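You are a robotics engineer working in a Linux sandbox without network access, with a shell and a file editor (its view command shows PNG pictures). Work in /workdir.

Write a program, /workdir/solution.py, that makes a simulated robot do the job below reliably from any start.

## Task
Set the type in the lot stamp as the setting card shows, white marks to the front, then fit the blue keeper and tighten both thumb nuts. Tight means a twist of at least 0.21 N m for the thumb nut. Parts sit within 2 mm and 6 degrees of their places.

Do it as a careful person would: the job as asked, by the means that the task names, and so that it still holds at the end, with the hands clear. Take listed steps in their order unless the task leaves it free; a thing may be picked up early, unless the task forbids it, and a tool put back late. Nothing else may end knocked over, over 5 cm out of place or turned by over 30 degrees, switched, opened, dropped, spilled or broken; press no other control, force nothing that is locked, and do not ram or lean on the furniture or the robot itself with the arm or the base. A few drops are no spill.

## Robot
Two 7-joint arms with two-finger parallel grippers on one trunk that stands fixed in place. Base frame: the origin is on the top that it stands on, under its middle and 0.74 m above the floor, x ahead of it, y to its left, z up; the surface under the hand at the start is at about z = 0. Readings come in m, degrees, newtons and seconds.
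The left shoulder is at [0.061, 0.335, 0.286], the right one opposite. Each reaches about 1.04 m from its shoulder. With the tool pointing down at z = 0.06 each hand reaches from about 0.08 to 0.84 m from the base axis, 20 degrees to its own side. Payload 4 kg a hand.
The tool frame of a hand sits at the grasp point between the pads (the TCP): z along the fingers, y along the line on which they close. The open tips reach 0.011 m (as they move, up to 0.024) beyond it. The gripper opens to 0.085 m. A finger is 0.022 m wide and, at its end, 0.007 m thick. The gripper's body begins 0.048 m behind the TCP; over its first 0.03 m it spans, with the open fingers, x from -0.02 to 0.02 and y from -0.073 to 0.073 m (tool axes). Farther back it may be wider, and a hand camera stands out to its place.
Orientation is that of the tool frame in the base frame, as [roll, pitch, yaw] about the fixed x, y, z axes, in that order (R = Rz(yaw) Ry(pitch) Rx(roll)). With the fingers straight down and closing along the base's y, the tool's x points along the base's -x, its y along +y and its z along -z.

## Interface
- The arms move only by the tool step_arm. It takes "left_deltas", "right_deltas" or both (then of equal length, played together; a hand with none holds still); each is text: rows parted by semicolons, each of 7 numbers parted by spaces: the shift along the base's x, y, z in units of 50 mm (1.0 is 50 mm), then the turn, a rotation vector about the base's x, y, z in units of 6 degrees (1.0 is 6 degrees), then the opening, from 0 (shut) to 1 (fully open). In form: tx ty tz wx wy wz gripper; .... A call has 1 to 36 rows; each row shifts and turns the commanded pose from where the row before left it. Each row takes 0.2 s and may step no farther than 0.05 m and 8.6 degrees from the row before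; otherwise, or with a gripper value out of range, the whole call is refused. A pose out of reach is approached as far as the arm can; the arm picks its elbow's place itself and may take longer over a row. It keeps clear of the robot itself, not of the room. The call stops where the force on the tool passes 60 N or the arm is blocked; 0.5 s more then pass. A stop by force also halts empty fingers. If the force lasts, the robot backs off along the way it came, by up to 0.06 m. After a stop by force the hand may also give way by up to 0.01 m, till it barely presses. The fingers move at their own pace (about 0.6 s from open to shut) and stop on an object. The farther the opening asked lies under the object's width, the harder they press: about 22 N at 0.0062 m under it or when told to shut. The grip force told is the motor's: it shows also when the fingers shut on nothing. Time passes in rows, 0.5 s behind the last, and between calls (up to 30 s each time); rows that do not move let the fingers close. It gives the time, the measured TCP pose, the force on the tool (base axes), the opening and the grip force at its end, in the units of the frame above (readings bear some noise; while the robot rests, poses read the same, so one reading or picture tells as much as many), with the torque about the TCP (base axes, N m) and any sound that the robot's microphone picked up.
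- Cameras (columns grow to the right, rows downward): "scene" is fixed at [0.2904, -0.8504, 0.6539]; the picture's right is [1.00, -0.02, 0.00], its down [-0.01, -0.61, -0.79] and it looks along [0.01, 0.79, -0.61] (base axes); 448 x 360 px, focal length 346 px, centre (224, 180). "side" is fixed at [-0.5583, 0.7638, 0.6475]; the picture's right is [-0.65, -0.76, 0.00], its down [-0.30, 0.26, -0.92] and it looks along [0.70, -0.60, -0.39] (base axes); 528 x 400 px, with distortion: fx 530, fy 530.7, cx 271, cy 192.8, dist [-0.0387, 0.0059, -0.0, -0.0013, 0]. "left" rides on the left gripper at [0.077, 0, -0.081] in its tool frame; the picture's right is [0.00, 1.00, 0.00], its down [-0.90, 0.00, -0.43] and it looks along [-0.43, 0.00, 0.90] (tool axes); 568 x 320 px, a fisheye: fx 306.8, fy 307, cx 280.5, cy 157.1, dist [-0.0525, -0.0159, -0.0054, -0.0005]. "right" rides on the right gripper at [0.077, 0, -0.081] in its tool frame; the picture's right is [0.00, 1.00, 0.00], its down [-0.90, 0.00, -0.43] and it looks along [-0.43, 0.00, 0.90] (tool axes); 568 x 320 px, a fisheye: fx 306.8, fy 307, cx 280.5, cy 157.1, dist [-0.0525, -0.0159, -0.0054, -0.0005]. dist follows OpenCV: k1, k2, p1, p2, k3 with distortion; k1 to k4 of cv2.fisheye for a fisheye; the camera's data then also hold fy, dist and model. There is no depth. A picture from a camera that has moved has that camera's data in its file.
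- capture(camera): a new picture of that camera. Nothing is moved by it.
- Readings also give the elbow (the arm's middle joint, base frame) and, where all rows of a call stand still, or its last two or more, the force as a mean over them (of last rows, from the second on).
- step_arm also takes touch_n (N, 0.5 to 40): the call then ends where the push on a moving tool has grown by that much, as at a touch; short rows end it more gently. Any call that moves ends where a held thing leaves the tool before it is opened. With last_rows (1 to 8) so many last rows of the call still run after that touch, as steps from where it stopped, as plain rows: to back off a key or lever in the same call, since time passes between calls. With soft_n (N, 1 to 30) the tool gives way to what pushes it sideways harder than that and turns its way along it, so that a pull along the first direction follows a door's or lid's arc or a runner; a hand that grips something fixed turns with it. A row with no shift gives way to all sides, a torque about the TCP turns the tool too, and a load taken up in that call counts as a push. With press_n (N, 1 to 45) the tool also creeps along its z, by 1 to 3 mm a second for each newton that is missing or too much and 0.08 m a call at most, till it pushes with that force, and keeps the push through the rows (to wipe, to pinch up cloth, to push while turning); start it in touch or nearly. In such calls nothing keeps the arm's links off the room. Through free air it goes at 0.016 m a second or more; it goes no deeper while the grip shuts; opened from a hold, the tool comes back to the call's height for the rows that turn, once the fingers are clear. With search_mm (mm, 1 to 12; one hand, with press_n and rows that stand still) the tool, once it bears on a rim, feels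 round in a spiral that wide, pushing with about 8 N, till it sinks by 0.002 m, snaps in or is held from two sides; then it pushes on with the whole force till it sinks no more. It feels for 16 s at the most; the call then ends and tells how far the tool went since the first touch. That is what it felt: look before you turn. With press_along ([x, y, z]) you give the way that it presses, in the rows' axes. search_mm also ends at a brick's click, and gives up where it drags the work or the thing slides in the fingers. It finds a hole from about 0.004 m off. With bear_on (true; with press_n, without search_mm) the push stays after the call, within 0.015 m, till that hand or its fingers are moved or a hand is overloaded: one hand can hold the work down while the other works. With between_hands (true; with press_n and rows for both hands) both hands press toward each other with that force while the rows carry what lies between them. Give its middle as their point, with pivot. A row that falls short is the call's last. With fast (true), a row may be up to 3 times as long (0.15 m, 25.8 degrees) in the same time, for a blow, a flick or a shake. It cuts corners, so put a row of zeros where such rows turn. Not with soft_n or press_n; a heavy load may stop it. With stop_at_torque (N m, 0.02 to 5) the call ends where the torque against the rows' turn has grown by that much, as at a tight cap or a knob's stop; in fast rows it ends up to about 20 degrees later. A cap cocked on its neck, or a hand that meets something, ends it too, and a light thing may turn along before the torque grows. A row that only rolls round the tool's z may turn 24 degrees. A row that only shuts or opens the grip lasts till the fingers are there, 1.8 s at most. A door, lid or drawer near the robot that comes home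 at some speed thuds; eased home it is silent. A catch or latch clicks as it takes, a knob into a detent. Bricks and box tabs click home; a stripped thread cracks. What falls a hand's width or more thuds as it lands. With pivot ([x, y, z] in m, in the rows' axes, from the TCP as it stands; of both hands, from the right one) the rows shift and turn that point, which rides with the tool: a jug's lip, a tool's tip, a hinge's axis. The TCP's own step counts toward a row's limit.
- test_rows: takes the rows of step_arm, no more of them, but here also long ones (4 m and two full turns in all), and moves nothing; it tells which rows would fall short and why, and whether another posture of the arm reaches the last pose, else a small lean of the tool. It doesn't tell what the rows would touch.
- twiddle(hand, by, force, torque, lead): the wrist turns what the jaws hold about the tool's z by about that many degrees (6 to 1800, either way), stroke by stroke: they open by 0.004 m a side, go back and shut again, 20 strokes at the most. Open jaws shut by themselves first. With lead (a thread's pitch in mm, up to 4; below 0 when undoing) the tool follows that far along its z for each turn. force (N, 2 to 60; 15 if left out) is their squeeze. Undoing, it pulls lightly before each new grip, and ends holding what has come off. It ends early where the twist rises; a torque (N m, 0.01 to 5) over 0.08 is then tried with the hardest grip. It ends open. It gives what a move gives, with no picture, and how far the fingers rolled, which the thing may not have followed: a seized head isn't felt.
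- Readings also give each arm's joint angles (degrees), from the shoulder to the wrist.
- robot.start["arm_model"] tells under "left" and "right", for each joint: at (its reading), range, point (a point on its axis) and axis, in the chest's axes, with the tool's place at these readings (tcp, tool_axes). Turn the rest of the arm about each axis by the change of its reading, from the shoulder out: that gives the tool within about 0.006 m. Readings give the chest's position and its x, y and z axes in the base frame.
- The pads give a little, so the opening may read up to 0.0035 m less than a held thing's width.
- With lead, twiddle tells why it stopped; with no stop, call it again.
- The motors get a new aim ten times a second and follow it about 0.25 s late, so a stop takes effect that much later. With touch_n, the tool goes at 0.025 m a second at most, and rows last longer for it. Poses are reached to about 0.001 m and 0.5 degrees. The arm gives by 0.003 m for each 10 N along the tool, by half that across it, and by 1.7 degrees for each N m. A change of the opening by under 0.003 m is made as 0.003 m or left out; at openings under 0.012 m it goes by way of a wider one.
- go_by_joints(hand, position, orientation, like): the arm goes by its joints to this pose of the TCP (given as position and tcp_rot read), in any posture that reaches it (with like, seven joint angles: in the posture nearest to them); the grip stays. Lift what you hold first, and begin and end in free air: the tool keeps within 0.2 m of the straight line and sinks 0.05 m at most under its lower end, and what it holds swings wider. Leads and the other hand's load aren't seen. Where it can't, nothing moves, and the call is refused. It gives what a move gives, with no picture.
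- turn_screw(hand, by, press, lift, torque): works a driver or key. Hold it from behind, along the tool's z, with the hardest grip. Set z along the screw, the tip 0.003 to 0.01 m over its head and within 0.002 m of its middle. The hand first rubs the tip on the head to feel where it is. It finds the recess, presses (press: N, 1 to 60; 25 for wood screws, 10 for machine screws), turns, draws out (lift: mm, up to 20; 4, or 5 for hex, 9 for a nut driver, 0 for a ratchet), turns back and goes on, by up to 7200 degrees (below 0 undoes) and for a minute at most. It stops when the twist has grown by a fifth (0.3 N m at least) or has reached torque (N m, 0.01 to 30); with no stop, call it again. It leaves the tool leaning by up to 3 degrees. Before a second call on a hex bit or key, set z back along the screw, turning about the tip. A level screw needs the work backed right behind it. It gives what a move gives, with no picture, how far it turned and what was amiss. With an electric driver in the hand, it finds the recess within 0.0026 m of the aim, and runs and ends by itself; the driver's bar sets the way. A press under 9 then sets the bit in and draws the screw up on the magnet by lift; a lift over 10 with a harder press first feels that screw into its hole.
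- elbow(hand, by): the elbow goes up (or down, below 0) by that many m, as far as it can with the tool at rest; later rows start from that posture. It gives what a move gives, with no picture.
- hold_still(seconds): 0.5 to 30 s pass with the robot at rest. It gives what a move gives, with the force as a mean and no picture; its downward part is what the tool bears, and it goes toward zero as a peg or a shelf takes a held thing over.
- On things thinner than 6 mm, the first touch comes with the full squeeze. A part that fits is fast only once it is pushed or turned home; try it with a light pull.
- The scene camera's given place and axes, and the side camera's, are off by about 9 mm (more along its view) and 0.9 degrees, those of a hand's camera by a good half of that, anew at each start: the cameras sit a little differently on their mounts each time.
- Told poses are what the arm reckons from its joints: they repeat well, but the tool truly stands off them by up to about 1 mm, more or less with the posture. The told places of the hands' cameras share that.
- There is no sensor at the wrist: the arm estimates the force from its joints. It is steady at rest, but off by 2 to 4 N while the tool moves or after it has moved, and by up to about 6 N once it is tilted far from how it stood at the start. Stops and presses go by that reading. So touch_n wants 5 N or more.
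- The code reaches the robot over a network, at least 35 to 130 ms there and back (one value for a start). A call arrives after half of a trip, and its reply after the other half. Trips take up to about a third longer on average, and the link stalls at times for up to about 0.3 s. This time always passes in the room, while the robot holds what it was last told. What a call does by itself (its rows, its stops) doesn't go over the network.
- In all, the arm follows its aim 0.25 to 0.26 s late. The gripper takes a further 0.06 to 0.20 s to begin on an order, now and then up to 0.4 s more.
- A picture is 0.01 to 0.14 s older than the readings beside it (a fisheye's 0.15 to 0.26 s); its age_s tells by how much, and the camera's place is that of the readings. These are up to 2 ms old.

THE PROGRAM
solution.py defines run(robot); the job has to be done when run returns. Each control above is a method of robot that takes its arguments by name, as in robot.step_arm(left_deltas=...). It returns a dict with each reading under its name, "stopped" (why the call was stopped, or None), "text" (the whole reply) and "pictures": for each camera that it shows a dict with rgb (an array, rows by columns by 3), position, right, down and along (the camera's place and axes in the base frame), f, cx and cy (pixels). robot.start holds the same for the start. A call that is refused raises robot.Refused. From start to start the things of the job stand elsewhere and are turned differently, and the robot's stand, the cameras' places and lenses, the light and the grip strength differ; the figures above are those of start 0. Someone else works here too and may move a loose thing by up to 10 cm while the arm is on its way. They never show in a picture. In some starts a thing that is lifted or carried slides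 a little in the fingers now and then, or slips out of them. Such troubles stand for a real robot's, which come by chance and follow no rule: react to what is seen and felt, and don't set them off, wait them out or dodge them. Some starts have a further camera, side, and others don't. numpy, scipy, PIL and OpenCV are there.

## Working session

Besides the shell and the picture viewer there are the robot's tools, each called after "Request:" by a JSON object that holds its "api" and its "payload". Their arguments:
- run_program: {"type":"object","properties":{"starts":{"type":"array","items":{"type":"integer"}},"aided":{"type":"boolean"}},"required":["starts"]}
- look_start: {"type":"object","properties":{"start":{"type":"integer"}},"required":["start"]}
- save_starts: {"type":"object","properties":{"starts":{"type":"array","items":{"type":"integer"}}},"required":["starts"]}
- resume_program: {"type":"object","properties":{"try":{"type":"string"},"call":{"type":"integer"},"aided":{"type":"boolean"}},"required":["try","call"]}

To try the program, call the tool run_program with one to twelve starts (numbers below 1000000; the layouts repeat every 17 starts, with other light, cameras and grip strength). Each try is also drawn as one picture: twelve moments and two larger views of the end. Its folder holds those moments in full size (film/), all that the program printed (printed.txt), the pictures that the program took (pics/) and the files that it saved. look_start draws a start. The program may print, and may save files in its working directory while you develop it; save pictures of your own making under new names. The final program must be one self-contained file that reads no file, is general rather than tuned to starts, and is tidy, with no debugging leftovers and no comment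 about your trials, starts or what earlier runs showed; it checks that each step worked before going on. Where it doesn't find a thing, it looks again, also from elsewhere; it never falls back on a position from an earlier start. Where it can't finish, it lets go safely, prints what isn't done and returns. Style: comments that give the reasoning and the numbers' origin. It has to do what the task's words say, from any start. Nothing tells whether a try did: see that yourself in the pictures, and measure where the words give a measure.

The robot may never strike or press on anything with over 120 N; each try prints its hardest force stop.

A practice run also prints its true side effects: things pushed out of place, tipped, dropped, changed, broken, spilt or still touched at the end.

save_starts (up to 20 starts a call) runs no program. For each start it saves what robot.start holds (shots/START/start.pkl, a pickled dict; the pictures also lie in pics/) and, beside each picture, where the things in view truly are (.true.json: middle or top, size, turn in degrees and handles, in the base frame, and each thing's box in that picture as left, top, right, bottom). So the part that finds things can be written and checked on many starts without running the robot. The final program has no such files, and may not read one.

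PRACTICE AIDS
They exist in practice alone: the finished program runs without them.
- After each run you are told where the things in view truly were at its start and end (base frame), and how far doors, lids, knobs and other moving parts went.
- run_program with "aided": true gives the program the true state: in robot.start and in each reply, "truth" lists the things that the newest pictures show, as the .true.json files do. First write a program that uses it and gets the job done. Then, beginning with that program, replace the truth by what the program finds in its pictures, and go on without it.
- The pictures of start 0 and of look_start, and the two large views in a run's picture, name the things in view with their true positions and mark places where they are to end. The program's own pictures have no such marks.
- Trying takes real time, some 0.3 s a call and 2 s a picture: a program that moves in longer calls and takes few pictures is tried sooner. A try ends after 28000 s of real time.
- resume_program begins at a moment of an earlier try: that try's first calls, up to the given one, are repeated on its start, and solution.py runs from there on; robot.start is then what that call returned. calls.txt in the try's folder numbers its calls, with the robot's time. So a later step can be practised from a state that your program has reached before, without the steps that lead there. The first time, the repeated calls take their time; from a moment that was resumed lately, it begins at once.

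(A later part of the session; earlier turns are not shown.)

View /workdir/m.png

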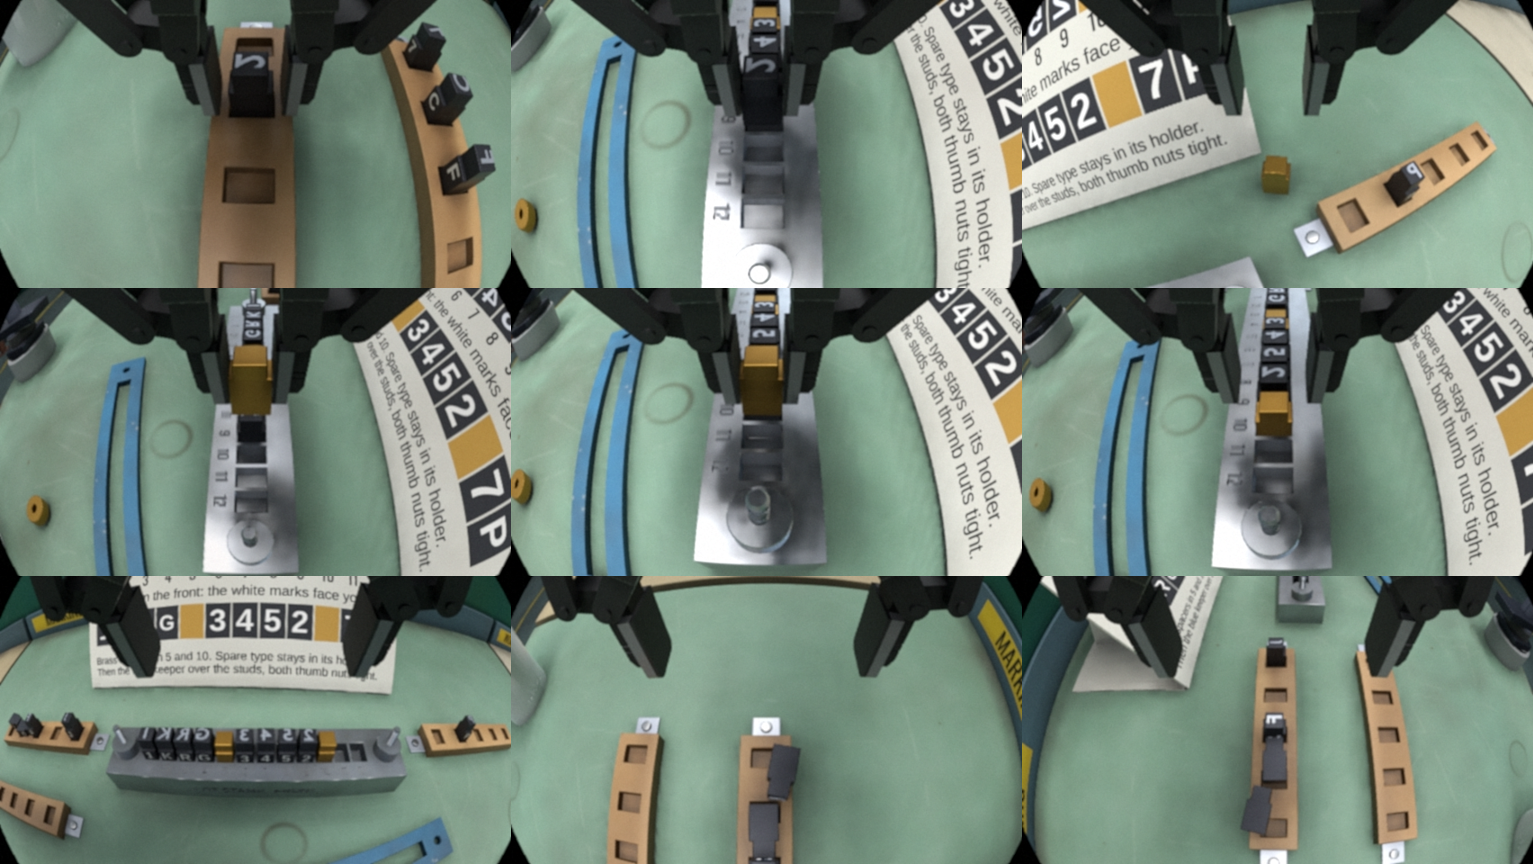

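```bash
cd /workdir; cat src/50_survey.py
```

```text
# --------------------------------------------------------------------------
# Looking round
# --------------------------------------------------------------------------

FRONT, LEFT, RIGHT, BACK = -90, 180, 0, 90      # sides of the chase, as yaws in its frame
# From 0.44 m a picture takes in about 1 m along the bench and 0.4 m across it. The first
# four of these points (chase's frame) cover the bench; the rest see behind things.
STATIONS = [(0, 0.12), (-0.25, -0.08), (0, -0.2), (0.3, -0.08),
            (0.35, 0.12), (-0.35, 0.12), (0.4, -0.25), (-0.4, -0.25)]
WALL = 0.33     # the bench's back wall is 0.36 m behind the chase's middle


def observe(room, point, distance, sides=(FRONT, RIGHT, LEFT, BACK), tilts=(20, 5), arms=None):
    """A picture of a point from that far off, with the camera on the first of these sides
    of the hand that an arm can manage; None if none can."""
    for arm in arms or room.hands:
        for side, tilt in itertools.product(sides, tilts):
            attitude = turn(Z, heading(room.chase.frame) + side) @ DOWN @ turn(Y, tilt)
            # Aim 6 degrees off the picture's middle, away from the fingers.
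            camera = attitude @ arm.mount @ turn(X, 6)
            tool = shift(*(point - camera[:3, 3] - distance * camera[:3, 2])) @ attitude
            if (tool[2, 3] < LOW - 0.02 or arm.clearance([tool], FULL_OPENING) < CROSSING_GAP
                    or arm.posture([tool]) is None):
                continue
            try:
                arm.grip = arm.grip if arm.load else FULL_OPENING
                arm.travel(tool)
            except Trouble:
                continue
            return arm.look()
    return None


def look_down(room, point, sides=(FRONT, RIGHT, LEFT, BACK)):
    view = observe(room, point * (1, 1, 0), 0.44, sides)
    room.overview += [view] if view else []


def search(room, what, finder, stations=STATIONS[4:] + STATIONS):
    """What finder makes of the overview; while that is nothing, add to the overview."""
    for index, station in enumerate([*stations, None]):
        found = finder(room.overview) if room.overview else None
        if found:
            return found
        if station is not None:
            sides = (FRONT, RIGHT, LEFT, BACK) if index < 4 else (RIGHT, LEFT, BACK, FRONT)
            look_down(room, carry(room.chase.frame, (*station, 0)), sides)
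    raise Trouble(f"cannot find {what}")


def find_chase(room):
    """Till the chase is found nothing is known of the room, so the hands look from over
    their own places: raised, then tilted and turned about the wrist."""
    for arm in room.arms:
        arm.go([at_height(arm.tool, max(HIGH, arm.tool[2, 3]))], stride=0.04, strict=False)
    views = {arm: [] for arm in room.arms}
    for step in (np.eye(4), turn(Y, 25), turn(Y, -25) @ turn(Z, 60), turn(Z, -120)):
        for arm in room.arms:
            arm.go([arm.tool @ shift(z=-0.31) @ step @ shift(z=0.31)], stride=0.04, strict=False)
            views[arm].append(arm.look())
            # The whole chase gives a contrast over 0.8, parts of the card up to 0.6.
            for contrast, frame in find_bars(views[arm], GREY, (0.280, 0.056), CHASE_TOP)[:1]:
                if contrast > 0.75:
                    # Its front is the side that faces the robot.
                    frame = frame @ turn(Z, 180 * (frame[:3, 1] @ frame[:3, 3] < 0))
                    room.chase = Thing(CHASE, frame, "chase")
                    room.things.append(room.chase)
                    return
    raise Trouble("cannot find the chase")


def card_guesses(room, views):
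    """Where the views show the strip of paper along the card's lower edge, mat in front of it."""
    yaws = [heading(room.chase.frame) + change for change in range(-30, 31, 2)]
    bars = find_bars(views, GREY, (0.420, 0.024), 0.006, yaws, open_back=True)
    return [fit(CARD, frame @ shift(y=-0.012) @ CARD_STANCE, views,
                loose(0.01, 0.01, 0.01, 1, 1, 1), (6, 4, 2))[0]
            for contrast, frame in bars[:1] if contrast > 0.78]


def chase_guesses(room, views):
    """Where the chase was thought to be and, if the views show its top, where that is."""
    if len(room.fitted) > len(POCKETS):
        bars = find_bars(views, BLUE, (0.276, KEEPER_WIDTH), KEEPER_TOP)
    else:
        bars = find_bars(views, GREY, (0.280, 0.056), CHASE_TOP)
    frames = [frame for contrast, frame in bars[:1] if contrast > 0.6 - 0.3 * bool(room.fitted)]
    return [room.chase.frame] + [aligned(frame, room.chase.frame) for frame in frames]


def aligned(frame, other):
    """The frame of a thing that looks the same from both ends, turned the way of another."""
    return frame @ turn(Z, 180 * (frame[:3, 0] @ other[:3, 0] < 0))


def calibrate_camera(room, arm):
    """From views of the empty chase. An arm whose camera cannot be made to fit is not used."""
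    views = [view for view in room.overview if view.arm is arm]
    for near in (0.22, 0.25):
        # Only views from far apart tell a turn of the camera from a turn of the chase.
        for side, x, distance in ((LEFT, 0, near + 0.04), (FRONT, -0.1, near), (FRONT, 0.1, near),
                                  (RIGHT, 0, near)):
            point = carry(room.chase.frame, (x, 0, CHASE_TOP))
            looks = (observe(room, point, distance + more, (side,), (0, 15), [arm])
                     for more in (0, 0.08))
            views += itertools.islice(filter(None, looks), 1)
        if len(views) < 3:
            continue
        frame, support = calibrate(arm, chase_guesses(room, views)[-1], views)
        if support > 0.75:
            room.move_chase(frame)
            arm.calibrated, arm.mount_doubt = True, 0.0012
            return
        arm.mount_error = np.eye(4)


def read_card(room, card):
    """The sign for each pocket, from the card's row "from the front"; None for a spacer."""
    for distance, tilts in ((0.30, (-15, 0)), (0.36, (0, 15)), (0.42, (-10, 15)), (0.33, (0, 15))):
        middle = carry(card.frame, (0, FRONT_ROW + 0.04, 0))
        view = observe(room, middle, distance, (FRONT,), tilts)
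        if view is None:
            continue
        # The signs' strokes can pass for the cells' edges, so the fit starts all along a cell.
        fits = [fit(CARD, guess @ shift(x), [view], loose(0.01, 0.01, 0.01, 2, 2, 2),
                    (8, 5, 3, 1.5)) for guess in [card.frame, *card_guesses(room, [view])]
                for x in (0, -0.007, 0.007, -0.014, 0.014)]
        frame, support = max(fits, key=lambda result: result[1])
        if support > 0.8:
            card.frame = frame
            ends = [(x, FRONT_ROW + y, 0) for x in CELLS for y in (-0.018, 0.018)]
            if view.sees(carry(frame, ends)).all():
                return [card_glyph(view, frame @ shift(x, FRONT_ROW)) for x in CELLS]
    raise Trouble("cannot read the setting card")


def find_holders(room):
    """Add the wooden holders that the overview shows and that are not yet known."""
    holders = []
    for contrast, frame in find_bars(room.overview, WOOD, (0.206, 0.040), HOLDER_TOP):
        known = any(thing.shape is HOLDER and apart(thing.frame, frame) < 0.05
                    for thing in room.things)
        # A holder with its type gives over 0.65, a wooden bench's edge about 0.4.
        if contrast > 0.55 and not known:
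            frame, _ = fit(HOLDER, aligned(frame, room.chase.frame), room.overview,
                           loose(0.005, 0.005, yaw=2), (4, 2, 1.5))
            holders.append(Thing(HOLDER, frame, "holder"))
    room.things += holders
    return holders


def confirm(room, part, view, reaches=(6, 4, 2.5, 1.5), spread=loose(0.003, 0.003, yaw=4),
            least=0.4):
    """Fit a resting part anew, in a view from close by; tells whether it is still there.
    Half the edges of type are black on black, so little support will do for it."""
    others = room.around(part)
    frame, support = fit(part.shape, part.frame, [view], spread, reaches, others,
                         pose(part.middle))
    if support < max(least, 0.65 * (part.shape is KEEPER)):
        return False
    if likeness(part, frame, [view], others) < 0.5:
        return False
    # The upright outline fits a nut either way up, but only an upturned one shows its collar:
    # that outline then has a support of over 0.8, and otherwise of 0.55 at most.
    if part.shape is NUT and lean(frame) < 10:
        if fit(NUT, frame @ UPTURNED, [view], spread, reaches, others, pose(part.middle))[1] > 0.7:
            return False
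    part.frame = frame
    return True


def look_at_front(room, frame):
    """A picture of the mark of a piece of type at frame, as square on as an arm can manage;
    None if none can. Close to the trunk there is room only for a look from aside."""
    side = heading(inverse(room.chase.frame) @ frame) + FRONT
    looks = (observe(room, carry(frame, TYPE.middle), distance, side + swing * np.r_[0, 1, -1],
                     (tilt,)) for distance, swing, tilt in
             ((0.19, 40, -25), (0.25, 40, -35), (0.25, 55, -35), (0.2, 40, -10), (0.2, 20, 0)))
    return next(filter(None, looks), None)


def find_front(room, piece, views):
    """Turn the frame of a standing piece of type the way that its white mark shows. While the
    views show neither its front nor its back, more are added."""
    for way in (0, 180, None):
        evidence = marking(piece.frame, views, room.around(piece))
        piece.tumbled = abs(evidence) < 0.05
        if not piece.tumbled:
            piece.frame = piece.frame @ turn(Z, 180 * (evidence < 0))
            return
        if way is not None:
            view = look_at_front(room, piece.frame @ turn(Z, way))
            views += [view] if view and confirm(room, piece, view) else []


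def type_in(room, holder):
    """The pieces that stand in a holder, each with the pictures that show it."""
    point = carry(holder.frame, (0, 0, 0.035))
    # A slanting view from the front shows the marks, a steep one the faces.
    looks = [observe(room, point, 0.19, (FRONT,), (-25, -12)),
             observe(room, point, 0.21, (FRONT, RIGHT, LEFT), (12, 0))]
    views = list(filter(None, looks)) or list(room.overview)
    holder.frame, _ = fit(HOLDER, holder.frame, views, loose(0.003, 0.003, yaw=1), (6, 4, 2, 1.5))
    images, pieces = [appearance(view, TYPE, ()) for view in views], []
    for x in HOLDER_SEATS:
        frame = holder.frame @ shift(x, 0, HOLDER_FLOOR)
        # A full seat gives over 0.4, an empty one under -0.9.
        if np.mean([view.paint(carry(frame, TYPE.core), image)
                    for view, image in zip(views, images)]) > -0.25:
            frame, _ = fit(TYPE, frame, views, loose(0.0007, 0.0007, yaw=1), (2.5, 1.5, 1.5),
                           [holder])
            pieces.append(Thing(TYPE, frame, "piece of type"))
    room.things += pieces
    for piece in pieces:
        find_front(room, piece, views)
        # 1 and J differ by a single stroke of their marks, so those must be seen well.
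        if max(resolution(view, piece.frame @ MARK) for view in views) < LEGIBLE + 1:
            views += filter(None, [look_at_front(room, piece.frame)])
    return [(piece, views) for piece in pieces]


def find_type(room, glyphs):
    """The piece of type for each of the signs: the best pairing over all the pieces."""
    pieces = []

    def finder(_):
        for holder in find_holders(room):
            pieces.extend(type_in(room, holder))
        if len(pieces) < len(glyphs):
            return None
        # The right mark scores about 0.95, a similar one 0.8: an unseen one may be the right one.
        scores = np.array([[max(resemblance(glyph, piece.frame @ turn(Z, way), views, 0.95)
                                for way in (0, 180)[:1 + piece.tumbled])
                            for piece, views in pieces] for glyph in glyphs])
        signs, chosen = linear_sum_assignment(scores, maximize=True)
        # The right piece scores over 0.8; a low score means that a holder is yet to be found.
        if scores[signs, chosen].min() < 0.7:
            return None
        for sign, index in zip(signs, chosen):
            pieces[index][0].glyph = glyphs[sign]
        return [pieces[index][0] for index in chosen]

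    return search(room, "all the type that the card asks for", finder)


def find_keeper(room):
    def finder(views):
        # Its slot shows the mat, so the whole keeper gives a contrast of only 0.67.
        for contrast, frame in find_bars(views, BLUE, (0.276, KEEPER_WIDTH), KEEPER_THICK)[:1]:
            frame, support = fit(KEEPER, frame, views, loose(0.005, 0.005, yaw=3), (4, 2, 1.5))
            if contrast > 0.5 and support > 0.5:
                return [frame]
        return None

    return search(room, "the keeper", finder)[0]


def sightings(room, views, shape):
    """Places where the views show what may be a part of this shape that is not yet known,
    as (how clearly, pose), the clearest first."""
    if shape is KEEPER:
        return [(contrast, shift(z=0.03) @ frame)
                for contrast, frame in find_bars(views, BLUE, (0.276, KEEPER_WIDTH), 0.02)]
    points = lattice((0, 0), 0.7, 0.005, (0.012, 0.035, 0.06))
    points = carry(room.chase.frame, points[(points[:, 1] < WALL) & (points[:, 1] > -0.45)])
    images = [short_things(view, np.maximum(appearance(view, shape, room.things), 0))
              for view in views]
    strength, found = blobs(views, images, points, [room.trunk, *room.walls]), []
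    # A part gives 0.2 to 0.5; shadows, pockets and wood give up to 0.2.
    while strength.max() > 0.1:
        peak = points[strength.argmax()]
        found.append((strength.max(), pose(peak)))
        strength[norm(points[:, :2] - peak[:2], axis=1) < 0.03] = 0
    return found


def study(room, shapes, place):
    """The part at a place, from close pictures of two or more sides; None if there is none."""
    point, size = place[:3, 3], shapes[0].radius
    known = [thing for thing in room.obstacles if thing.distance(point) < 0.13 + size]
    views, part, cover, support = [], None, 0, 0
    for arm, distance, side in itertools.product(room.hands, (0.2, 0.3),
                                                 (RIGHT, FRONT, LEFT, BACK)):
        view = observe(room, point, distance + size, (side,), (0, 15, -15, 35), [arm])
        if view is None or not view.sees(point[None], [room.trunk, *room.walls]).all():
            continue
        views.append(view)
        if len(views) > 1:
            part, cover, support = recognise(shapes, place, views, known)
            if cover < 0.15 or len(views) == 4:
                break
            # Two views do for a part that is plainly flat on the bench.
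            plain = abs(part.shape.span(part.frame)[0]) < 0.0005 and lean(part.frame) % 90 < 0.5
            if support > 0.72 and (plain or len(views) == 3):
                break
    # The product is over 0.3 for a real part; pockets and shadows make it 0.2 at most.
    return part if support > 0.55 and cover * support > 0.25 else None


def find_brass(room, spacers, nuts):
    """Add the brass parts that lie about, till there are so many spacers and nuts."""
    tried = []

    def finder(views):
        while True:
            brass = [thing for thing in room.things if thing.shape in (SPACER, NUT)]
            kinds = [thing.shape for thing in brass]
            if kinds.count(SPACER) >= spacers and kinds.count(NUT) >= nuts:
                return brass
            places = [place for strength, place in sightings(room, views, NUT) if strength > 0.15
                      and all(apart(place, other) > 0.01 for other in tried)]
            if not places:
                return None
            tried.append(places[0])
            part = study(room, (SPACER, NUT), places[0])
            if part:
                part.name = "thumb nut" if part.shape is NUT else "spacer"
                room.things.append(part)

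    return search(room, "the spacers and the thumb nuts", finder)


def survey(room):
    """Find everything. Gives the parts in the order of their fitting: the row, keeper, nuts."""
    find_chase(room)
    chase = room.chase.frame
    wall = Thing(Shape([((-2, WALL, 0), (2, 1, 2))]), chase, "wall")
    # Till the card is found, keep above its 0.27 m wherever it may stand.
    room.walls = [wall, Thing(Shape([((-0.45, 0.08, 0), (0.45, WALL, 0.28))]), chase)]
    main = room.worker = min(room.arms, key=lambda arm: norm(arm.foot - carry(chase, 0.05 * X)))
    for station in STATIONS[:4]:
        look_down(room, carry(chase, (*station, 0)))
    card = Thing(CARD, search(room, "the setting card", functools.partial(card_guesses, room))[0])
    room.walls = [wall, card]

    for arm in sorted(room.arms, key=lambda arm: arm is main):
        calibrate_camera(room, arm)
    if not any(arm.calibrated for arm in room.arms):
        raise Trouble("the cameras' pictures do not fit the chase")
    glyphs = read_card(room, card)
    keeper = Thing(KEEPER, find_keeper(room), "keeper")
    room.things.append(keeper)
    pieces = find_type(room, [glyph for glyph in glyphs if glyph is not None])
    brass = find_brass(room, len(glyphs) - len(pieces), len(STUDS))
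    spacers, nuts = ([part for part in brass if part.shape is shape] for shape in (SPACER, NUT))
    row = [(spacers if glyph is None else pieces).pop(0) for glyph in glyphs]
    return [*row, keeper, *nuts[:len(STUDS)]]
```

```bash
cd /workdir && grep -n "^def \|^class " src/20_vision.py src/10_geometry.py | cut -c1-140; awk '/^def stencil|^def resting|^def sightings/{f=1} f' src/20_vision.py | head -230
```

```text
src/20_vision.py:13:def camera_pose(picture):
src/20_vision.py:19:class View:
src/20_vision.py:91:def sample(image, pixels, method=cv2.INTER_LINEAR):
src/20_vision.py:103:class Edges:
src/20_vision.py:141:def adjust(errors, values, spread, scale):
src/20_vision.py:157:def loose(x=0.0, y=0.0, z=0.0, roll=0.0, pitch=0.0, yaw=0.0):
src/20_vision.py:162:def support_of(errors, found):
src/20_vision.py:167:def fit(shape, frame, views, spread, reaches=(4, 2.5, 1.5, 1.5), others=(), pivot=None):
src/20_vision.py:184:def calibrate(arm, chase, views):
src/20_vision.py:210:def find_bars(views, colour, size, level, yaws=range(0, 180, 3), open_back=False):
src/20_vision.py:245:def ramp(values, zero, one):
src/20_vision.py:249:def silhouette(view, thing):
src/20_vision.py:258:def appearance(view, shape, known):
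src/20_vision.py:283:def short_things(view, image):
src/20_vision.py:294:def blobs(views, images, points, others):
src/20_vision.py:305:def lattice(middle, reach, step, levels):
src/20_vision.py:310:def match(shape, frames, moves, views, images):
src/20_vision.py:334:def stances(shape):
src/20_vision.py:355:def is_sunk(part, known):
src/20_vision.py:365:def candidates(shape, place, views, images, known):
src/20_vision.py:385:def recognise(shapes, place, views, known):
src/20_vision.py:427:def straighten(view, face, width, height, step=PRINT_STEP, image=None):
src/20_vision.py:435:def card_glyph(view, cell):
src/20_vision.py:450:def faces(view, face, others=()):
src/20_vision.py:458:def resolution(view, face):
src/20_vision.py:463:def print_match(view, face, sign, height):
src/20_vision.py:481:def resemblance(glyph, frame, views, unseen=None):
src/20_vision.py:497:def marking(frame, views, others):
src/20_vision.py:511:def face_of(view, frame, length=0.012, width=0.013):
src/20_vision.py:515:def follow_face(face, frame, view):
src/20_vision.py:530:def find_stud(view, frame):
src/20_vision.py:542:def darkness(frame, views, others):
src/20_vision.py:558:def likeness(part, frame, views, others=()):
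src/10_geometry.py:10:def pose(position=(0, 0, 0), rotation=np.eye(3)):
src/10_geometry.py:16:def shift(x=0.0, y=0.0, z=0.0):
src/10_geometry.py:20:def rotation_of(vector):
src/10_geometry.py:24:def turn(axis, degrees):
src/10_geometry.py:28:def nudge(six):
src/10_geometry.py:33:def inverse(frame):
src/10_geometry.py:37:def carry(frame, points):
src/10_geometry.py:42:def difference(start, end):
src/10_geometry.py:48:def advance(start, move, spin):
src/10_geometry.py:52:def between(start, end, stride, swing):
src/10_geometry.py:59:def levelled(frame, z=0.0):
src/10_geometry.py:64:def at_height(frame, z):
src/10_geometry.py:68:def heading(frame):
src/10_geometry.py:72:def lean(frame):
src/10_geometry.py:77:def flat(x, y, yaw=0.0, z=0.0):
src/10_geometry.py:81:def apart(one, other):
src/10_geometry.py:90:class Shape:
src/10_geometry.py:172:def block(length, width, bottom, top, x=0.0, y=0.0):
src/10_geometry.py:176:def rectangle(length, width, z, x=0.0, y=0.0):
src/10_geometry.py:209:def slug(height):
src/10_geometry.py:234:def plate(bottom):
src/10_geometry.py:273:class Thing:
src/10_geometry.py:302:def tip_reach(opening):
src/10_geometry.py:308:def finger_boxes(opening):
src/10_geometry.py:318:def box_points(low, high, spacing):
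src/10_geometry.py:338:def hand_points(opening):
```

```bash
cd /workdir && sed -n 243,424p src/20_vision.py; sed -n 455,567p src/20_vision.py
```

```text
def ramp(values, zero, one):
    return np.clip((values - zero) / (one - zero), 0, 1)


def silhouette(view, thing):
    """1 where a view shows a thing. The fisheye bends its edges, so they are taken in bits."""
    mask = np.zeros_like(view.light)
    for hull in thing.shape.hulls:
        points = carry(thing.frame, np.linspace(hull[:, None], hull[None], 5).reshape(-1, 3))
        cv2.fillConvexPoly(mask, cv2.convexHull(view.project(points).round().astype(np.int32)), 1)
    return mask


def appearance(view, shape, known):
    """For each pixel, from -1 to 1, how much it looks like a part of this shape; 0 where that
    cannot be told, as on the known things of that colour."""
    image = view.shows(COLOURS[shape])
    if shape is TYPE:
        # Red over blue is 0.5 for wood, and green is 0.17 weaker in grey than in the mat.
        grey = (ramp(np.abs(view.tint.real - view.tint.imag), 0.35, 0.2)
                * ramp(view.tint.real + view.tint.imag, 0.1, 0.24))
        # Type is darker than paper, once its white signs are taken out. The chase's steel is
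        # bright or dull with the way it is seen, so on that it is the contrast that counts.
        light = cv2.morphologyEx(view.light, cv2.MORPH_OPEN,
                                 cv2.getStructuringElement(cv2.MORPH_ELLIPSE, (9, 9)))
        span = np.ones((int(0.035 * view.focal[0] / view.eye[2]),) * 2)
        for chase in (thing for thing in known if thing.shape is CHASE):
            steel = cv2.morphologyEx(light, cv2.MORPH_CLOSE, span)
            light -= silhouette(view, chase) * (steel - 0.4)
        # Its flanks are near black, and take their hue from what is beside them.
        share = np.maximum(grey * ramp(light, 0.2, -0.4), ramp(view.light, -1.0, -1.5))
        image = ((2 * share - 1) * view.clear).astype(np.float32)
    for thing in known:
        if COLOURS.get(thing.shape) == COLOURS[shape]:
            image[(cv2.dilate(silhouette(view, thing), np.ones((3, 3))) > 0) & (image > 0)] = 0
    return image


def short_things(view, image):
    """An image without what is over 70 mm long, like the bench's edge: no small part is."""
    half = int(0.035 * view.focal[0] / view.eye[2])
    long = np.zeros_like(image)
    for angle in np.radians(range(0, 180, 12)):
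        end = np.round(half * np.array([np.cos(angle), np.sin(angle)])).astype(int)
        stick = cv2.line(np.zeros((2 * half + 1,) * 2, np.uint8), half - end, half + end, 1)
        long = np.maximum(long, cv2.dilate(cv2.erode(image, stick), stick[::-1, ::-1]))
    return image - long


def blobs(views, images, points, others):
    """At each point, how clearly the images show a patch of a small part's size there."""
    total, count = 0, 0.4
    for view, image in zip(views, images):
        scale = view.focal[0] / view.eye[2]
        fine, coarse = (cv2.GaussianBlur(image, (0, 0), size * scale) for size in (0.005, 0.014))
        trust = view.sees(points, others) * (view.eye[2] / norm(points - view.eye, axis=1)) ** 2
        total, count = total + trust * view.paint(points, fine - coarse), count + trust
    return total / count


def lattice(middle, reach, step, levels):
    steps = np.arange(-reach, reach + step / 2, step)
    return np.stack(np.meshgrid(middle[0] + steps, middle[1] + steps, levels), -1).reshape(-1, 3)


def match(shape, frames, moves, views, images):
    """For the shape at each of the frames (which share their middle) shifted by each of the
    moves, by how much the images are stronger within its silhouette than just outside, times the
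    root of its area in metres: one that is too large then does as badly as one too small."""
    covers = np.zeros((len(frames), len(moves)))
    middle = carry(frames[0], shape.middle)
    for view, image in zip(views, images):
        scale = view.focal[0] / norm(middle - view.eye)
        centre, places = view.project(middle), view.project(middle + moves)
        half = int(1.3 * scale * shape.radius) + 7
        margin = int(np.abs(places - centre).max()) + 2
        window = cv2.getRectSubPix(image, (2 * (half + margin) + 1,) * 2, tuple(centre))
        for frame, cover in zip(frames, covers):
            stencil = np.zeros((2 * half + 1,) * 2, np.float32)
            for hull in shape.hulls:
                pixels = (view.project(carry(frame, hull)) - centre + half) * 16
                cv2.fillConvexPoly(stencil, cv2.convexHull(pixels.astype(np.int32)), 1, shift=4)
            ring = cv2.dilate(stencil, np.ones((9, 9))) - stencil
            stencil = (stencil / stencil.sum() - ring / ring.sum()) * np.sqrt(stencil.sum())
            overlap = cv2.matchTemplate(window, stencil, cv2.TM_CCORR)
            cover += sample(overlap, places - centre + margin) / scale / len(views)
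    return covers


def stances(shape):
    """The turns in which a part may come to rest, in groups: one for each side that it can lie
    flat on, and a last one in which it needs a prop."""
    if shape is KEEPER:
        # One end on a stud tilts it by 14 degrees; its heading is roughly known.
        return [[turn(Z, yaw) @ turn(Y, pitch) @ turn(X, roll) for yaw in (-4, -2, 0, 2, 4)
                 for pitch in pitches for roll in rolls]
                for pitches, rolls in (([0], [0]), (range(-16, 17, 4), range(-60, 61, 15)))]

    def all_round(tilt, roll, count):
        return [turn(Z, yaw) @ turn(X, tilt) @ turn(Z, roll)
                for yaw in np.linspace(0, 360, count, False)]

    if shape is NUT:
        return [all_round(0, 0, 1), all_round(90, 0, 24), all_round(180, 0, 1),
                [stance for tilt in range(18, 180, 18) for stance in all_round(tilt, 0, 12)]]
    return [*(all_round(*side, 24) for side in ((0, 0), (90, 0), (90, 90), (180, 0))),
            [stance for tilt in range(18, 180, 18) for roll in range(0, 180, 30)
             for stance in all_round(tilt, roll, round(22 * np.sin(np.radians(tilt))))]]


def is_sunk(part, known):
    """Whether a part would be inside another thing. Chase and holders are open down the middle."""
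    for thing in known:
        local = carry(inverse(thing.frame) @ part.frame, part.shape.core)
        solid = (np.abs(local[:, 1]) > SHANK[1] / 2) | (thing.shape not in (CHASE, HOLDER))
        if (solid & (thing.shape.distance(local) < 0)).any():
            return True
    return False


def candidates(shape, place, views, images, known):
    """The poses near a place in which the shape's silhouette fits best, and for each whether it
    needs a prop: many of those that do, and a few for each side and each level top."""
    reach, groups = 0.03 if shape is KEEPER else 0.012, stances(shape)
    for group in groups:
        propped = group is groups[-1]
        frames = [place @ stance @ shift(*-shape.middle) for stance in group]
        moves = lattice((0, 0), reach, reach / 10, np.linspace(-reach, reach, 11) if propped else 0)
        # The place's height is its least sure part, so the bench is tried in any case.
        rises = LEVELS - shape.span(frames[0])[0]
        for rise in [0] if propped else rises[(np.abs(rises) < 2 * reach) | (LEVELS == 0)]:
            raised = shift(z=rise) @ frames
            covers = match(shape, raised, moves, views, images)
            parts = (Thing(shape, pose(moves[covers[index].argmax()]) @ raised[index])
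                     for index in np.argsort(-covers.max(1)))
            for part in itertools.islice((part for part in parts if not is_sunk(part, known)),
                                         16 if propped else 3):
                yield part, propped


def recognise(shapes, place, views, known):
    """The part near a place (a pose) that best explains the views; how clearly it stands out
    in them (0 to 1); and the support of its outline."""
    images = [appearance(view, shapes[0], known) for view in views]
    if KEEPER not in shapes:
        points = lattice(place[:2, 3], 0.024, 0.003, np.arange(0.006, 0.085, 0.003))
        patches = blobs(views, [np.maximum(image, 0) for image in images], points, ())
        place = pose(points[patches.argmax()])
    results = []
    for shape in shapes:
        for part, propped in candidates(shape, place, views, images, known):
            spread = loose(0.004, 0.004, 0.003 * propped, 10 * propped, 10 * propped, 10)
            part.frame, joint = fit(shape, part.frame, views, spread, others=known,
                                    pivot=pose(part.middle))
            # Heights seem off by up to 3 mm. What is that near to flat on the bench is flat,
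            # and what would reach much deeper into it is something else.
            tilt = shape.radius * norm(np.sort(np.abs(part.frame[2, :3]))[:2])
            bottom = shape.span(part.frame)[0]
            lying = tilt < 0.0025 and bottom < 0.002
            if propped and lying or bottom < -0.006:
                continue
            # Views disagree by up to 2 px, which a false tilt can make up for. So half the
            # support is for the outline alone, shifted to suit each view.
            single = np.mean([fit(shape, part.frame, [view], loose(0.001, 0.001), (2, 1.5), known,
                                  pose(part.middle))[1] for view in views])
            # The small parts show about as much as a square of 25 mm.
            cover = match(shape, [part.frame], np.zeros((1, 3)), views, images)[0, 0] / 0.05
            # A propped pose has more freedom to fit by chance, so it must do clearly better,
            # and all the more one that has nothing to rest on.
            outline = carry(part.frame, shape.points)
            borne = lying or any(thing.distance(outline).min() < 0.008 for thing in known)
            results.append((part, cover, (joint + single) / 2, 0.12 * propped + 0.3 * (not borne)))
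    most = max([0.1] + [result[1] for result in results])
    return max(results, key=lambda r: 2 * r[1] / most + r[2] - r[3], default=(None, 0, 0))[:3]


PRINT_STEP = 0.00025    # what a pixel measures in a straightened picture of a face
LEGIBLE = 4.5           # pixels over a sign's height; with fewer its strokes run together
# Where a piece of type bears its white mark and its mirrored face; z points out of each.
MARK, FACE = shift(0, -SHANK[1] / 2, 0.019) @ turn(X, 90), shift(z=TYPE_HEIGHT + 0.001)
    return square if square > 0.27 and view.sees(rim, others).all() else 0


def resolution(view, face):
    """Over how many pixels a view spreads a sign of 10 mm on a face, the way that it is worst."""
    return 0.01 * view.focal[0] * faces(view, face) / norm(view.eye - face[:3, 3])


def print_match(view, face, sign, height):
    """How well a face shows a sign of that height, -1 to 1. Fonts differ in width, and a
    slanting view smears the sign and may show it 4 mm off its place."""
    patch, scores = straighten(view, face, 0.018, 0.020).mean(2).astype(np.float32), []
    ray, rows = carry(inverse(face), view.eye), round(height / PRINT_STEP)
    smear = 2 / np.sqrt(1 - (ray[:2] / norm(ray)) ** 2)
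    for stretch in (0.8, 0.9, 1.0, 1.1):
        # The template is 12 by 9.5 mm, so that it keeps off the piece's bright surroundings.
        columns = min(round(stretch * rows * sign.shape[1] / sign.shape[0]), 38)
        template = np.zeros((48, 38), np.float32)
        top, left = (48 - rows) // 2, (38 - columns) // 2
        template[top:top + rows, left:left + columns] = cv2.resize(sign, (columns, rows))
        template = cv2.GaussianBlur(template, (0, 0), smear[0], sigmaY=smear[1],
                                    borderType=cv2.BORDER_CONSTANT)
        scores.append(cv2.matchTemplate(patch, template, cv2.TM_CCOEFF_NORMED).max())
    return max(scores)


def resemblance(glyph, frame, views, unseen=None):
    """How well a piece of type at frame shows a sign, -1 to 1. Its mirrored face is seen
    better, but the mark is in the card's own font, so the two count alike. One that no view
    shows counts as unseen, if that is given."""
    means = []
    for face, sign, height in (frame @ MARK, glyph, 0.0098), (frame @ FACE, glyph[:, ::-1], 0.0117):
        seen = [view for view in views if resolution(view, face) > LEGIBLE]
        weights = [resolution(view, face) ** 2 for view in seen]
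        if seen:
            means.append(np.average([print_match(view, face, sign, height) for view in seen],
                                    weights=weights))
        elif unseen is not None:
            means.append(unseen)
    return np.mean(means or 0)


def marking(frame, views, others):
    """Above 0 if a piece of type has its white mark where frame says, below 0 if on the other
    side, 0 if neither side shows. The face cannot tell: some signs look alike both ways."""
    evidence = 0
    for view, way in itertools.product(views, (1, -1)):
        side = frame @ turn(Z, 90 - 90 * way) @ MARK
        mark, ground = (straighten(view, side, *size, image=view.light)
                        for size in ((0.009, 0.010), (0.013, 0.013)))
        # In log brightness a mark stands out by 0.6 to 1.8, the grain of a back by about 0.25.
        contrast = np.percentile(mark, 95) - np.percentile(ground, 10)
        evidence += way * faces(view, side, others) * np.clip(contrast - 0.55, -0.25, 0.25)
    return evidence


def face_of(view, frame, length=0.012, width=0.013):
    return straighten(view, frame @ FACE, length, width, image=view.light)


def follow_face(face, frame, view):
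    """Where a piece of type is that should be at frame, by an earlier picture of its face;
    and how well that matches, up to 1."""
    for _ in range(2):
        scores = cv2.matchTemplate(face_of(view, frame, 0.032, 0.017), face, cv2.TM_CCOEFF_NORMED)
        row, column = np.unravel_index(scores.argmax(), scores.shape) - np.add(scores.shape, -1) / 2
        move = frame[:3, :3] @ (column, -row, 0) * PRINT_STEP
        # In a slanting view a slide downward looks like a shift towards the camera. Parts slide
        # the way their weight pulls, so a marked shift that way is taken for a slide.
        ray = (frame @ FACE)[:3, 3] + move - view.eye
        along = ray * -(move[:2] @ ray[:2]) / (ray[:2] @ ray[:2])
        frame = pose(move + along * (along[2] < -0.0009)) @ frame
    return frame, scores.max()


def find_stud(view, frame):
    """How far a stud is from where a frame under it says; None if that is over 7 mm.
    Its whole outline against the blue keeper counts, since its top may look like its side."""
    moves = lattice((0, 0), 0.007, 0.00025, [0])
    # The nut in the fingers comes right up to the stud in the picture, and must not count.
    brass = cv2.dilate(view.shows(BRASS), np.ones((3, 3))) > 0
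    steel = np.clip(1 - (view.tint / BLUE).real, 0, 1) * ~brass
    cover = match(STUD_END, [frame], moves, [view], [steel.astype(np.float32)])[0]
    # It shows as much as a square of 4 to 6 mm would, the keeper's edges under 3 mm.
    return moves[cover.argmax()] if cover.max() > 0.0033 else None


def darkness(frame, views, others):
    """How dark the flanks of a piece of type at frame are: 1 for black, 0 for the mat's
    brightness. In a picture they have under a third of that, an empty pocket over half."""
    flank = [(SHANK[0] / 2 + 0.0002, y, z) for y in (-0.005, 0, 0.005)
             for z in np.arange(0.003, 0.036, 0.004)]
    light = [np.zeros(0)]
    for view, way in itertools.product(views, (0, 180)):
        side = frame @ turn(Z, way)
        ray = view.eye - side[:3, 3]
        if ray @ side[:3, 0] > 0.25 * norm(ray):
            points = carry(side, flank)
            light.append(view.paint(points, view.light)[view.sees(points, others)])
    light = np.concatenate(light)
    return 1 - np.exp(np.median(light)) if len(light) > 5 else 1


def likeness(part, frame, views, others=()):
    """How clearly the views show the part at frame, up to 1: standing type by its sign, the
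    rest by colour."""
    if part.shape is TYPE and lean(frame) < 25 and not part.tumbled:
        return min(resemblance(part.glyph, frame, views), darkness(frame, views, others))
    points = carry(frame, part.shape.core)
    shares = np.concatenate([
        view.paint(points, appearance(view, part.shape, ()))[view.sees(points, others)]
        for view in views])
    return np.maximum(shares, 0).sum() / max(len(shares), 1)
```

```bash
cd /workdir && sed -n 180,300p src/10_geometry.py
```

```text
# --------------------------------------------------------------------------
# The parts. Their sizes were measured by fitting these outlines to hand-camera
# pictures. Each frame has its origin under the part's middle, x along the row
# of type from pocket 1 to pocket 12, y to the back and z up.
# --------------------------------------------------------------------------

CHASE_TOP, BOSS_TOP, STUD_TOP, POCKET_FLOOR = 0.0326, 0.046, 0.066, 0.020
POCKETS = (np.arange(12) - 5.5) * 0.017
STUDS = (-0.122, 0.122)
CHASE_SOLIDS = dict(
    boxes=[block(0.280, 0.056, 0, CHASE_TOP)],
    posts=[post for x in STUDS
           for post in ((x, 0, 0.0125, 0, BOSS_TOP), (x, 0, 0.004, 0, STUD_TOP))])
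CHASE_OUTLINE = Shape(**CHASE_SOLIDS, lines=rectangle(0.280, 0.056, CHASE_TOP), spacing=0.004)
FULL_CHASE = Shape(**CHASE_SOLIDS, lines=rectangle(0.280, 0.056, CHASE_TOP),
                   rings=[(x, 0, *ring) for x in STUDS
                          for ring in ((BOSS_TOP, 0.0125), (STUD_TOP, 0.004))])
CHASE = Shape(
    **CHASE_SOLIDS,
    lines=rectangle(0.280, 0.056, CHASE_TOP)
    + [line for x in POCKETS for line in rectangle(0.0148, 0.0208, CHASE_TOP, x)],
    rings=[(x, 0, BOSS_TOP, 0.0125) for x in STUDS])

SHANK = (0.014, 0.020, 0.026)       # of type and spacers: along the row, across it, height
HEAD_WIDTH = 0.015


def slug(height):
    """A piece of type or a spacer: a shank with two shoulders and a narrower head."""
    thick, wide, shoulder = SHANK
    half = [(wide / 2, 0), (wide / 2, shoulder), (HEAD_WIDTH / 2, shoulder),
            (HEAD_WIDTH / 2, height)]
    profile = half + [(-y, z) for y, z in half[::-1]]
    lines = [((-thick / 2, y, z), (thick / 2, y, z)) for y, z in profile]
    lines += [((x, *a), (x, *b)) for a, b in zip(profile, profile[1:] + profile[:1])
              for x in (-thick / 2, thick / 2)]
    return Shape([block(thick, wide, 0, shoulder), block(thick, HEAD_WIDTH, 0, height)],
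                 lines=lines, spacing=0.0015)


TYPE_HEIGHT, SPACER_HEIGHT = 0.038, 0.034
TYPE, SPACER = slug(TYPE_HEIGHT), slug(SPACER_HEIGHT)

HOLDER_FLOOR, HOLDER_TOP = 0.008, 0.016
HOLDER_SEATS = (np.arange(5) - 2) * 0.042
HOLDER = Shape([block(0.206, 0.040, 0, HOLDER_TOP)], spacing=0.004,
               lines=rectangle(0.206, 0.040, HOLDER_TOP) + rectangle(0.206, 0.040, 0))

KEEPER_WIDTH, KEEPER_THICK = 0.044, 0.008
KEEPER_TOP = BOSS_TOP + KEEPER_THICK


def plate(bottom):
    """The keeper: a bar with a slot for the heads of the type and a hole for each stud."""
    top = bottom + KEEPER_THICK
    return Shape([block(0.276, 0.0135, bottom, top, y=y) for y in (-0.01525, 0.01525)]
                 + [block(0.0345, KEEPER_WIDTH, bottom, top, x=x) for x in (-0.12075, 0.12075)],
                 lines=[line for z in (bottom, top) for line
                        in rectangle(0.276, KEEPER_WIDTH, z) + rectangle(0.207, 0.017, z)],
                 rings=[(x, 0, top, 0.0052) for x in STUDS])


KEEPER, COVERED_CHASE = plate(0), plate(BOSS_TOP)

# What shows of a stud once the keeper is on: its end, and the hole that it comes out of.
STUD_END = Shape(posts=[(0, 0, 0.004, KEEPER_TOP, STUD_TOP - 0.0004),
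                        (0, 0, 0.005, KEEPER_TOP, KEEPER_TOP)])

# The nut is a knurled disc on a collar, and takes to the thread only with the collar down.
NUT_WIDTH, NUT_HEIGHT, COLLAR = 0.028, 0.016, 0.004
NUT = Shape(posts=[(0, 0, NUT_WIDTH / 2, COLLAR, NUT_HEIGHT), (0, 0, 0.008, 0, NUT_HEIGHT)],
            rings=[(0, 0, *ring) for ring in (
                (0, 0.0044), (0, 0.008), (COLLAR, 0.008), (COLLAR, 0.0134),
                (NUT_HEIGHT, 0.0134), (NUT_HEIGHT, 0.0049))], spacing=0.002)
UPTURNED = shift(z=NUT_HEIGHT) @ turn(X, 180)

# The heights at which a part can rest flat: bench, holder, chase and the tops of set type.
LEVELS = np.array([0, HOLDER_FLOOR, HOLDER_TOP, POCKET_FLOOR, CHASE_TOP, BOSS_TOP,
                   KEEPER_TOP, POCKET_FLOOR + TYPE_HEIGHT + 0.001])

# The card leans back by 30 degrees. Its frame has its origin in the middle of the lower
# edge, y up the sheet and z out of it; the solid takes in the prop behind it.
CARD_STANCE = shift(z=0.0057) @ turn(X, 60)
CELLS, CELL_SIZE = (np.arange(12) - 5.5) * 0.0327, (0.0305, 0.044)
FRONT_ROW, MIRRORED_ROW = 0.081, 0.177
CARD = Shape([block(0.420, 0.306, -0.17, 0, y=0.147)], spacing=0.008,
             lines=rectangle(0.420, 0.300, 0, y=0.150)
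             + [line for x, y in itertools.product(CELLS, (FRONT_ROW, MIRRORED_ROW))
                for line in rectangle(*CELL_SIZE, 0, x, y)])


class Thing:
    """A shape at a pose in the base frame."""

    def __init__(self, shape, frame, name=""):
        self.shape, self.frame, self.name = shape, frame, name
        self.glyph = None       # of a piece of type: its sign, as the card prints it,
        self.face = None        # its face, as seen between the fingers,
        self.tumbled = False    # and whether its front has yet to be found
        self.set_aside = False  # whether it has been put on a free spot for a better grasp

    @property
    def middle(self):
        return carry(self.frame, self.shape.middle)

    def distance(self, points):
        return self.shape.distance(carry(inverse(self.frame), points))

    def hides(self, eye, points, grow):
        back = inverse(self.frame)
        return self.shape.hides(carry(back, eye), carry(back, points), grow)


# --------------------------------------------------------------------------
# The gripper, in its tool frame
# --------------------------------------------------------------------------

FULL_OPENING = 0.085
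```

```bash
cd /workdir && cat replay.py | head -40; sed -n 427,456p src/20_vision.py; sed -n 100,182p src/20_vision.py
```

```text
import lg
class Replay:
    class Refused(Exception): pass
    def __init__(s,run): s.L=lg.load('runs/'+run); s.start=s.L[0][2]; s.i=0
    def __getattr__(s,name):
        def f(**k):
            s.i+=1; n,_,r=s.L[s.i]; assert n==name,(s.i,n,name)
            if isinstance(r,str): raise s.Refused(r)
            return r
        return f
def straighten(view, face, width, height, step=PRINT_STEP, image=None):
    """A flat face (a frame, z out of it) as seen from straight in front."""
    across, up = (step * (np.arange(n) - (n - 1) / 2) for n in (round(width / step),
                                                                round(height / step)))
    grid = np.stack(np.meshgrid(across, -up, [0]), -1)[:, :, 0]
    return view.paint(carry(face, grid), image)


def card_glyph(view, cell):
    """The white sign in one of the card's cells, cut to its bounds; None for a spacer's cell."""
    size = (CELL_SIZE[0] - 0.004, CELL_SIZE[1] - 0.008, 0.0004)
    if straighten(view, cell, *size, view.shows(BRASS)).mean() > 0:
        return None
    grey = straighten(view, cell, *size).mean(2)
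    dark, bright = np.percentile(grey, (20, 98))
    grey = np.clip((grey - dark) / (bright - dark + 1e-6), 0, 1).astype(np.float32)
    count, _, stats, _ = cv2.connectedComponentsWithStats((grey > 0.5).astype(np.uint8))
    if count < 2:
        raise Trouble("a cell of the card is blank")
    x, y, width, height, _ = stats[1 + stats[1:, 4].argmax()]
    return grey[y:y + height, x:x + width]


def faces(view, face, others=()):
    """How squarely a view shows a face of 10 mm; 0 if that is edge on, turned away or hidden."""
    ray = view.eye - face[:3, 3]
    square = ray @ face[:3, 2] / norm(ray)
    rim = carry(face, lattice((0, 0), 0.005, 0.005, [0.001]))
    return square if square > 0.27 and view.sees(rim, others).all() else 0

    return values.reshape(*pixels.shape[:-1], *image.shape[2:])


class Edges:
    """The edges of a thing as found in one view, within reach pixels of where they should be."""

    def __init__(self, view, shape, frame, reach, others=()):
        points = carry(frame, shape.points)
        seen = view.sees(points, others)
        seen &= ~Thing(shape, frame).hides(view.eye, points, -0.0001)
        points, tangents = points[seen], shape.tangents[seen] @ frame[:3, :3].T
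        pixels = view.project(points)
        along = view.project(points + 1e-4 * tangents) - pixels
        along /= norm(along, axis=1, keepdims=True) + 1e-12
        normal = np.column_stack([-along[:, 1], along[:, 0]])

        # The colour profile across each edge, averaged over 4 px along it against the grain.
        steps = np.arange(-reach - 1, reach + 1.01, 0.25)
        across = pixels[:, None] + steps[None, :, None] * normal[:, None]
        profile = np.mean([sample(view.rgb, across + k * along[:, None], cv2.INTER_CUBIC)
                           for k in (-1.5, -0.5, 0.5, 1.5)], 0)
        slope, steps = norm(profile[:, 4:] - profile[:, :-4], axis=2), steps[2:-2]
        peaks = np.zeros_like(slope)
        peaks[:, 1:-1] = (slope[:, 1:-1] >= slope[:, :-2]) & (slope[:, 1:-1] > slope[:, 2:])
        # The strongest step wins, with a leaning to the nearer ones.
        merit = slope * peaks * np.exp(-0.5 * (steps / (0.8 * reach)) ** 2)
        index, best = np.arange(len(points)), np.clip(merit.argmax(1), 1, len(steps) - 2)
        before, top, after = (slope[index, best + k] for k in (-1, 0, 1))
        vertex = np.clip(0.5 * (before - after) / (before - 2 * top + after - 1e-9), -1, 1)
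        offset = steps[best] + 0.25 * vertex
        found = (top > 7) & (peaks[index, best] > 0)    # grain makes steps of up to 7 levels

        self.view, self.expected = view, len(points)
        self.points, self.normal = shape.points[seen][found], normal[found]
        self.pixels = pixels[found] + offset[found, None] * self.normal

    def errors(self, frame, camera=None):
        pixels = self.view.project(carry(frame, self.points), camera)
        return ((pixels - self.pixels) * self.normal).sum(1)


def adjust(errors, values, spread, scale):
    """Robust least squares. spread is each value's prior deviation from 0 (0 keeps it fixed);
    errors much above scale pixels count as wrong matches."""
    values, spread = np.array(values, float), np.asarray(spread, float)
    free = np.flatnonzero(spread > 0)
    for _ in range(4):
        base = errors(values)
        slopes = np.column_stack([(errors(values + 1e-6 * np.eye(len(values))[k]) - base) / 1e-6
                                  for k in free])
        weighted = slopes.T / (1 + (base / scale) ** 2)
        prior = 1 / spread[free] ** 2
        values[free] -= np.linalg.solve(weighted @ slopes + np.diag(prior),
                                        weighted @ base + prior * values[free])
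    return values


def loose(x=0.0, y=0.0, z=0.0, roll=0.0, pitch=0.0, yaw=0.0):
    """How far a pose may be off, along and about three axes (metres, degrees)."""
    return np.r_[x, y, z, np.radians([roll, pitch, yaw])]


def support_of(errors, found):
    """The share of the visible edge points that lie within a pixel of an edge in the pictures."""
    return (np.abs(errors) < 1).sum() / max(sum(edges.expected for edges in found), 20)


def fit(shape, frame, views, spread, reaches=(4, 2.5, 1.5, 1.5), others=(), pivot=None):
    """Move a shape onto its edges in the views, about a pivot (a pose; its own frame if left
    out). Gives the new frame and its support."""
    pivot = frame if pivot is None else pivot
    local, change = inverse(pivot) @ frame, np.zeros(6)
    for reach in reaches:
        found = [Edges(view, shape, pivot @ nudge(change) @ local, reach, others)
                 for view in views]

        def errors(values):
            moved = pivot @ nudge(values) @ local
            return np.concatenate([edges.errors(moved) for edges in found])

        change = adjust(errors, change, spread, reach / 4)
    return pivot @ nudge(change) @ local, support_of(errors(change), found)
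```

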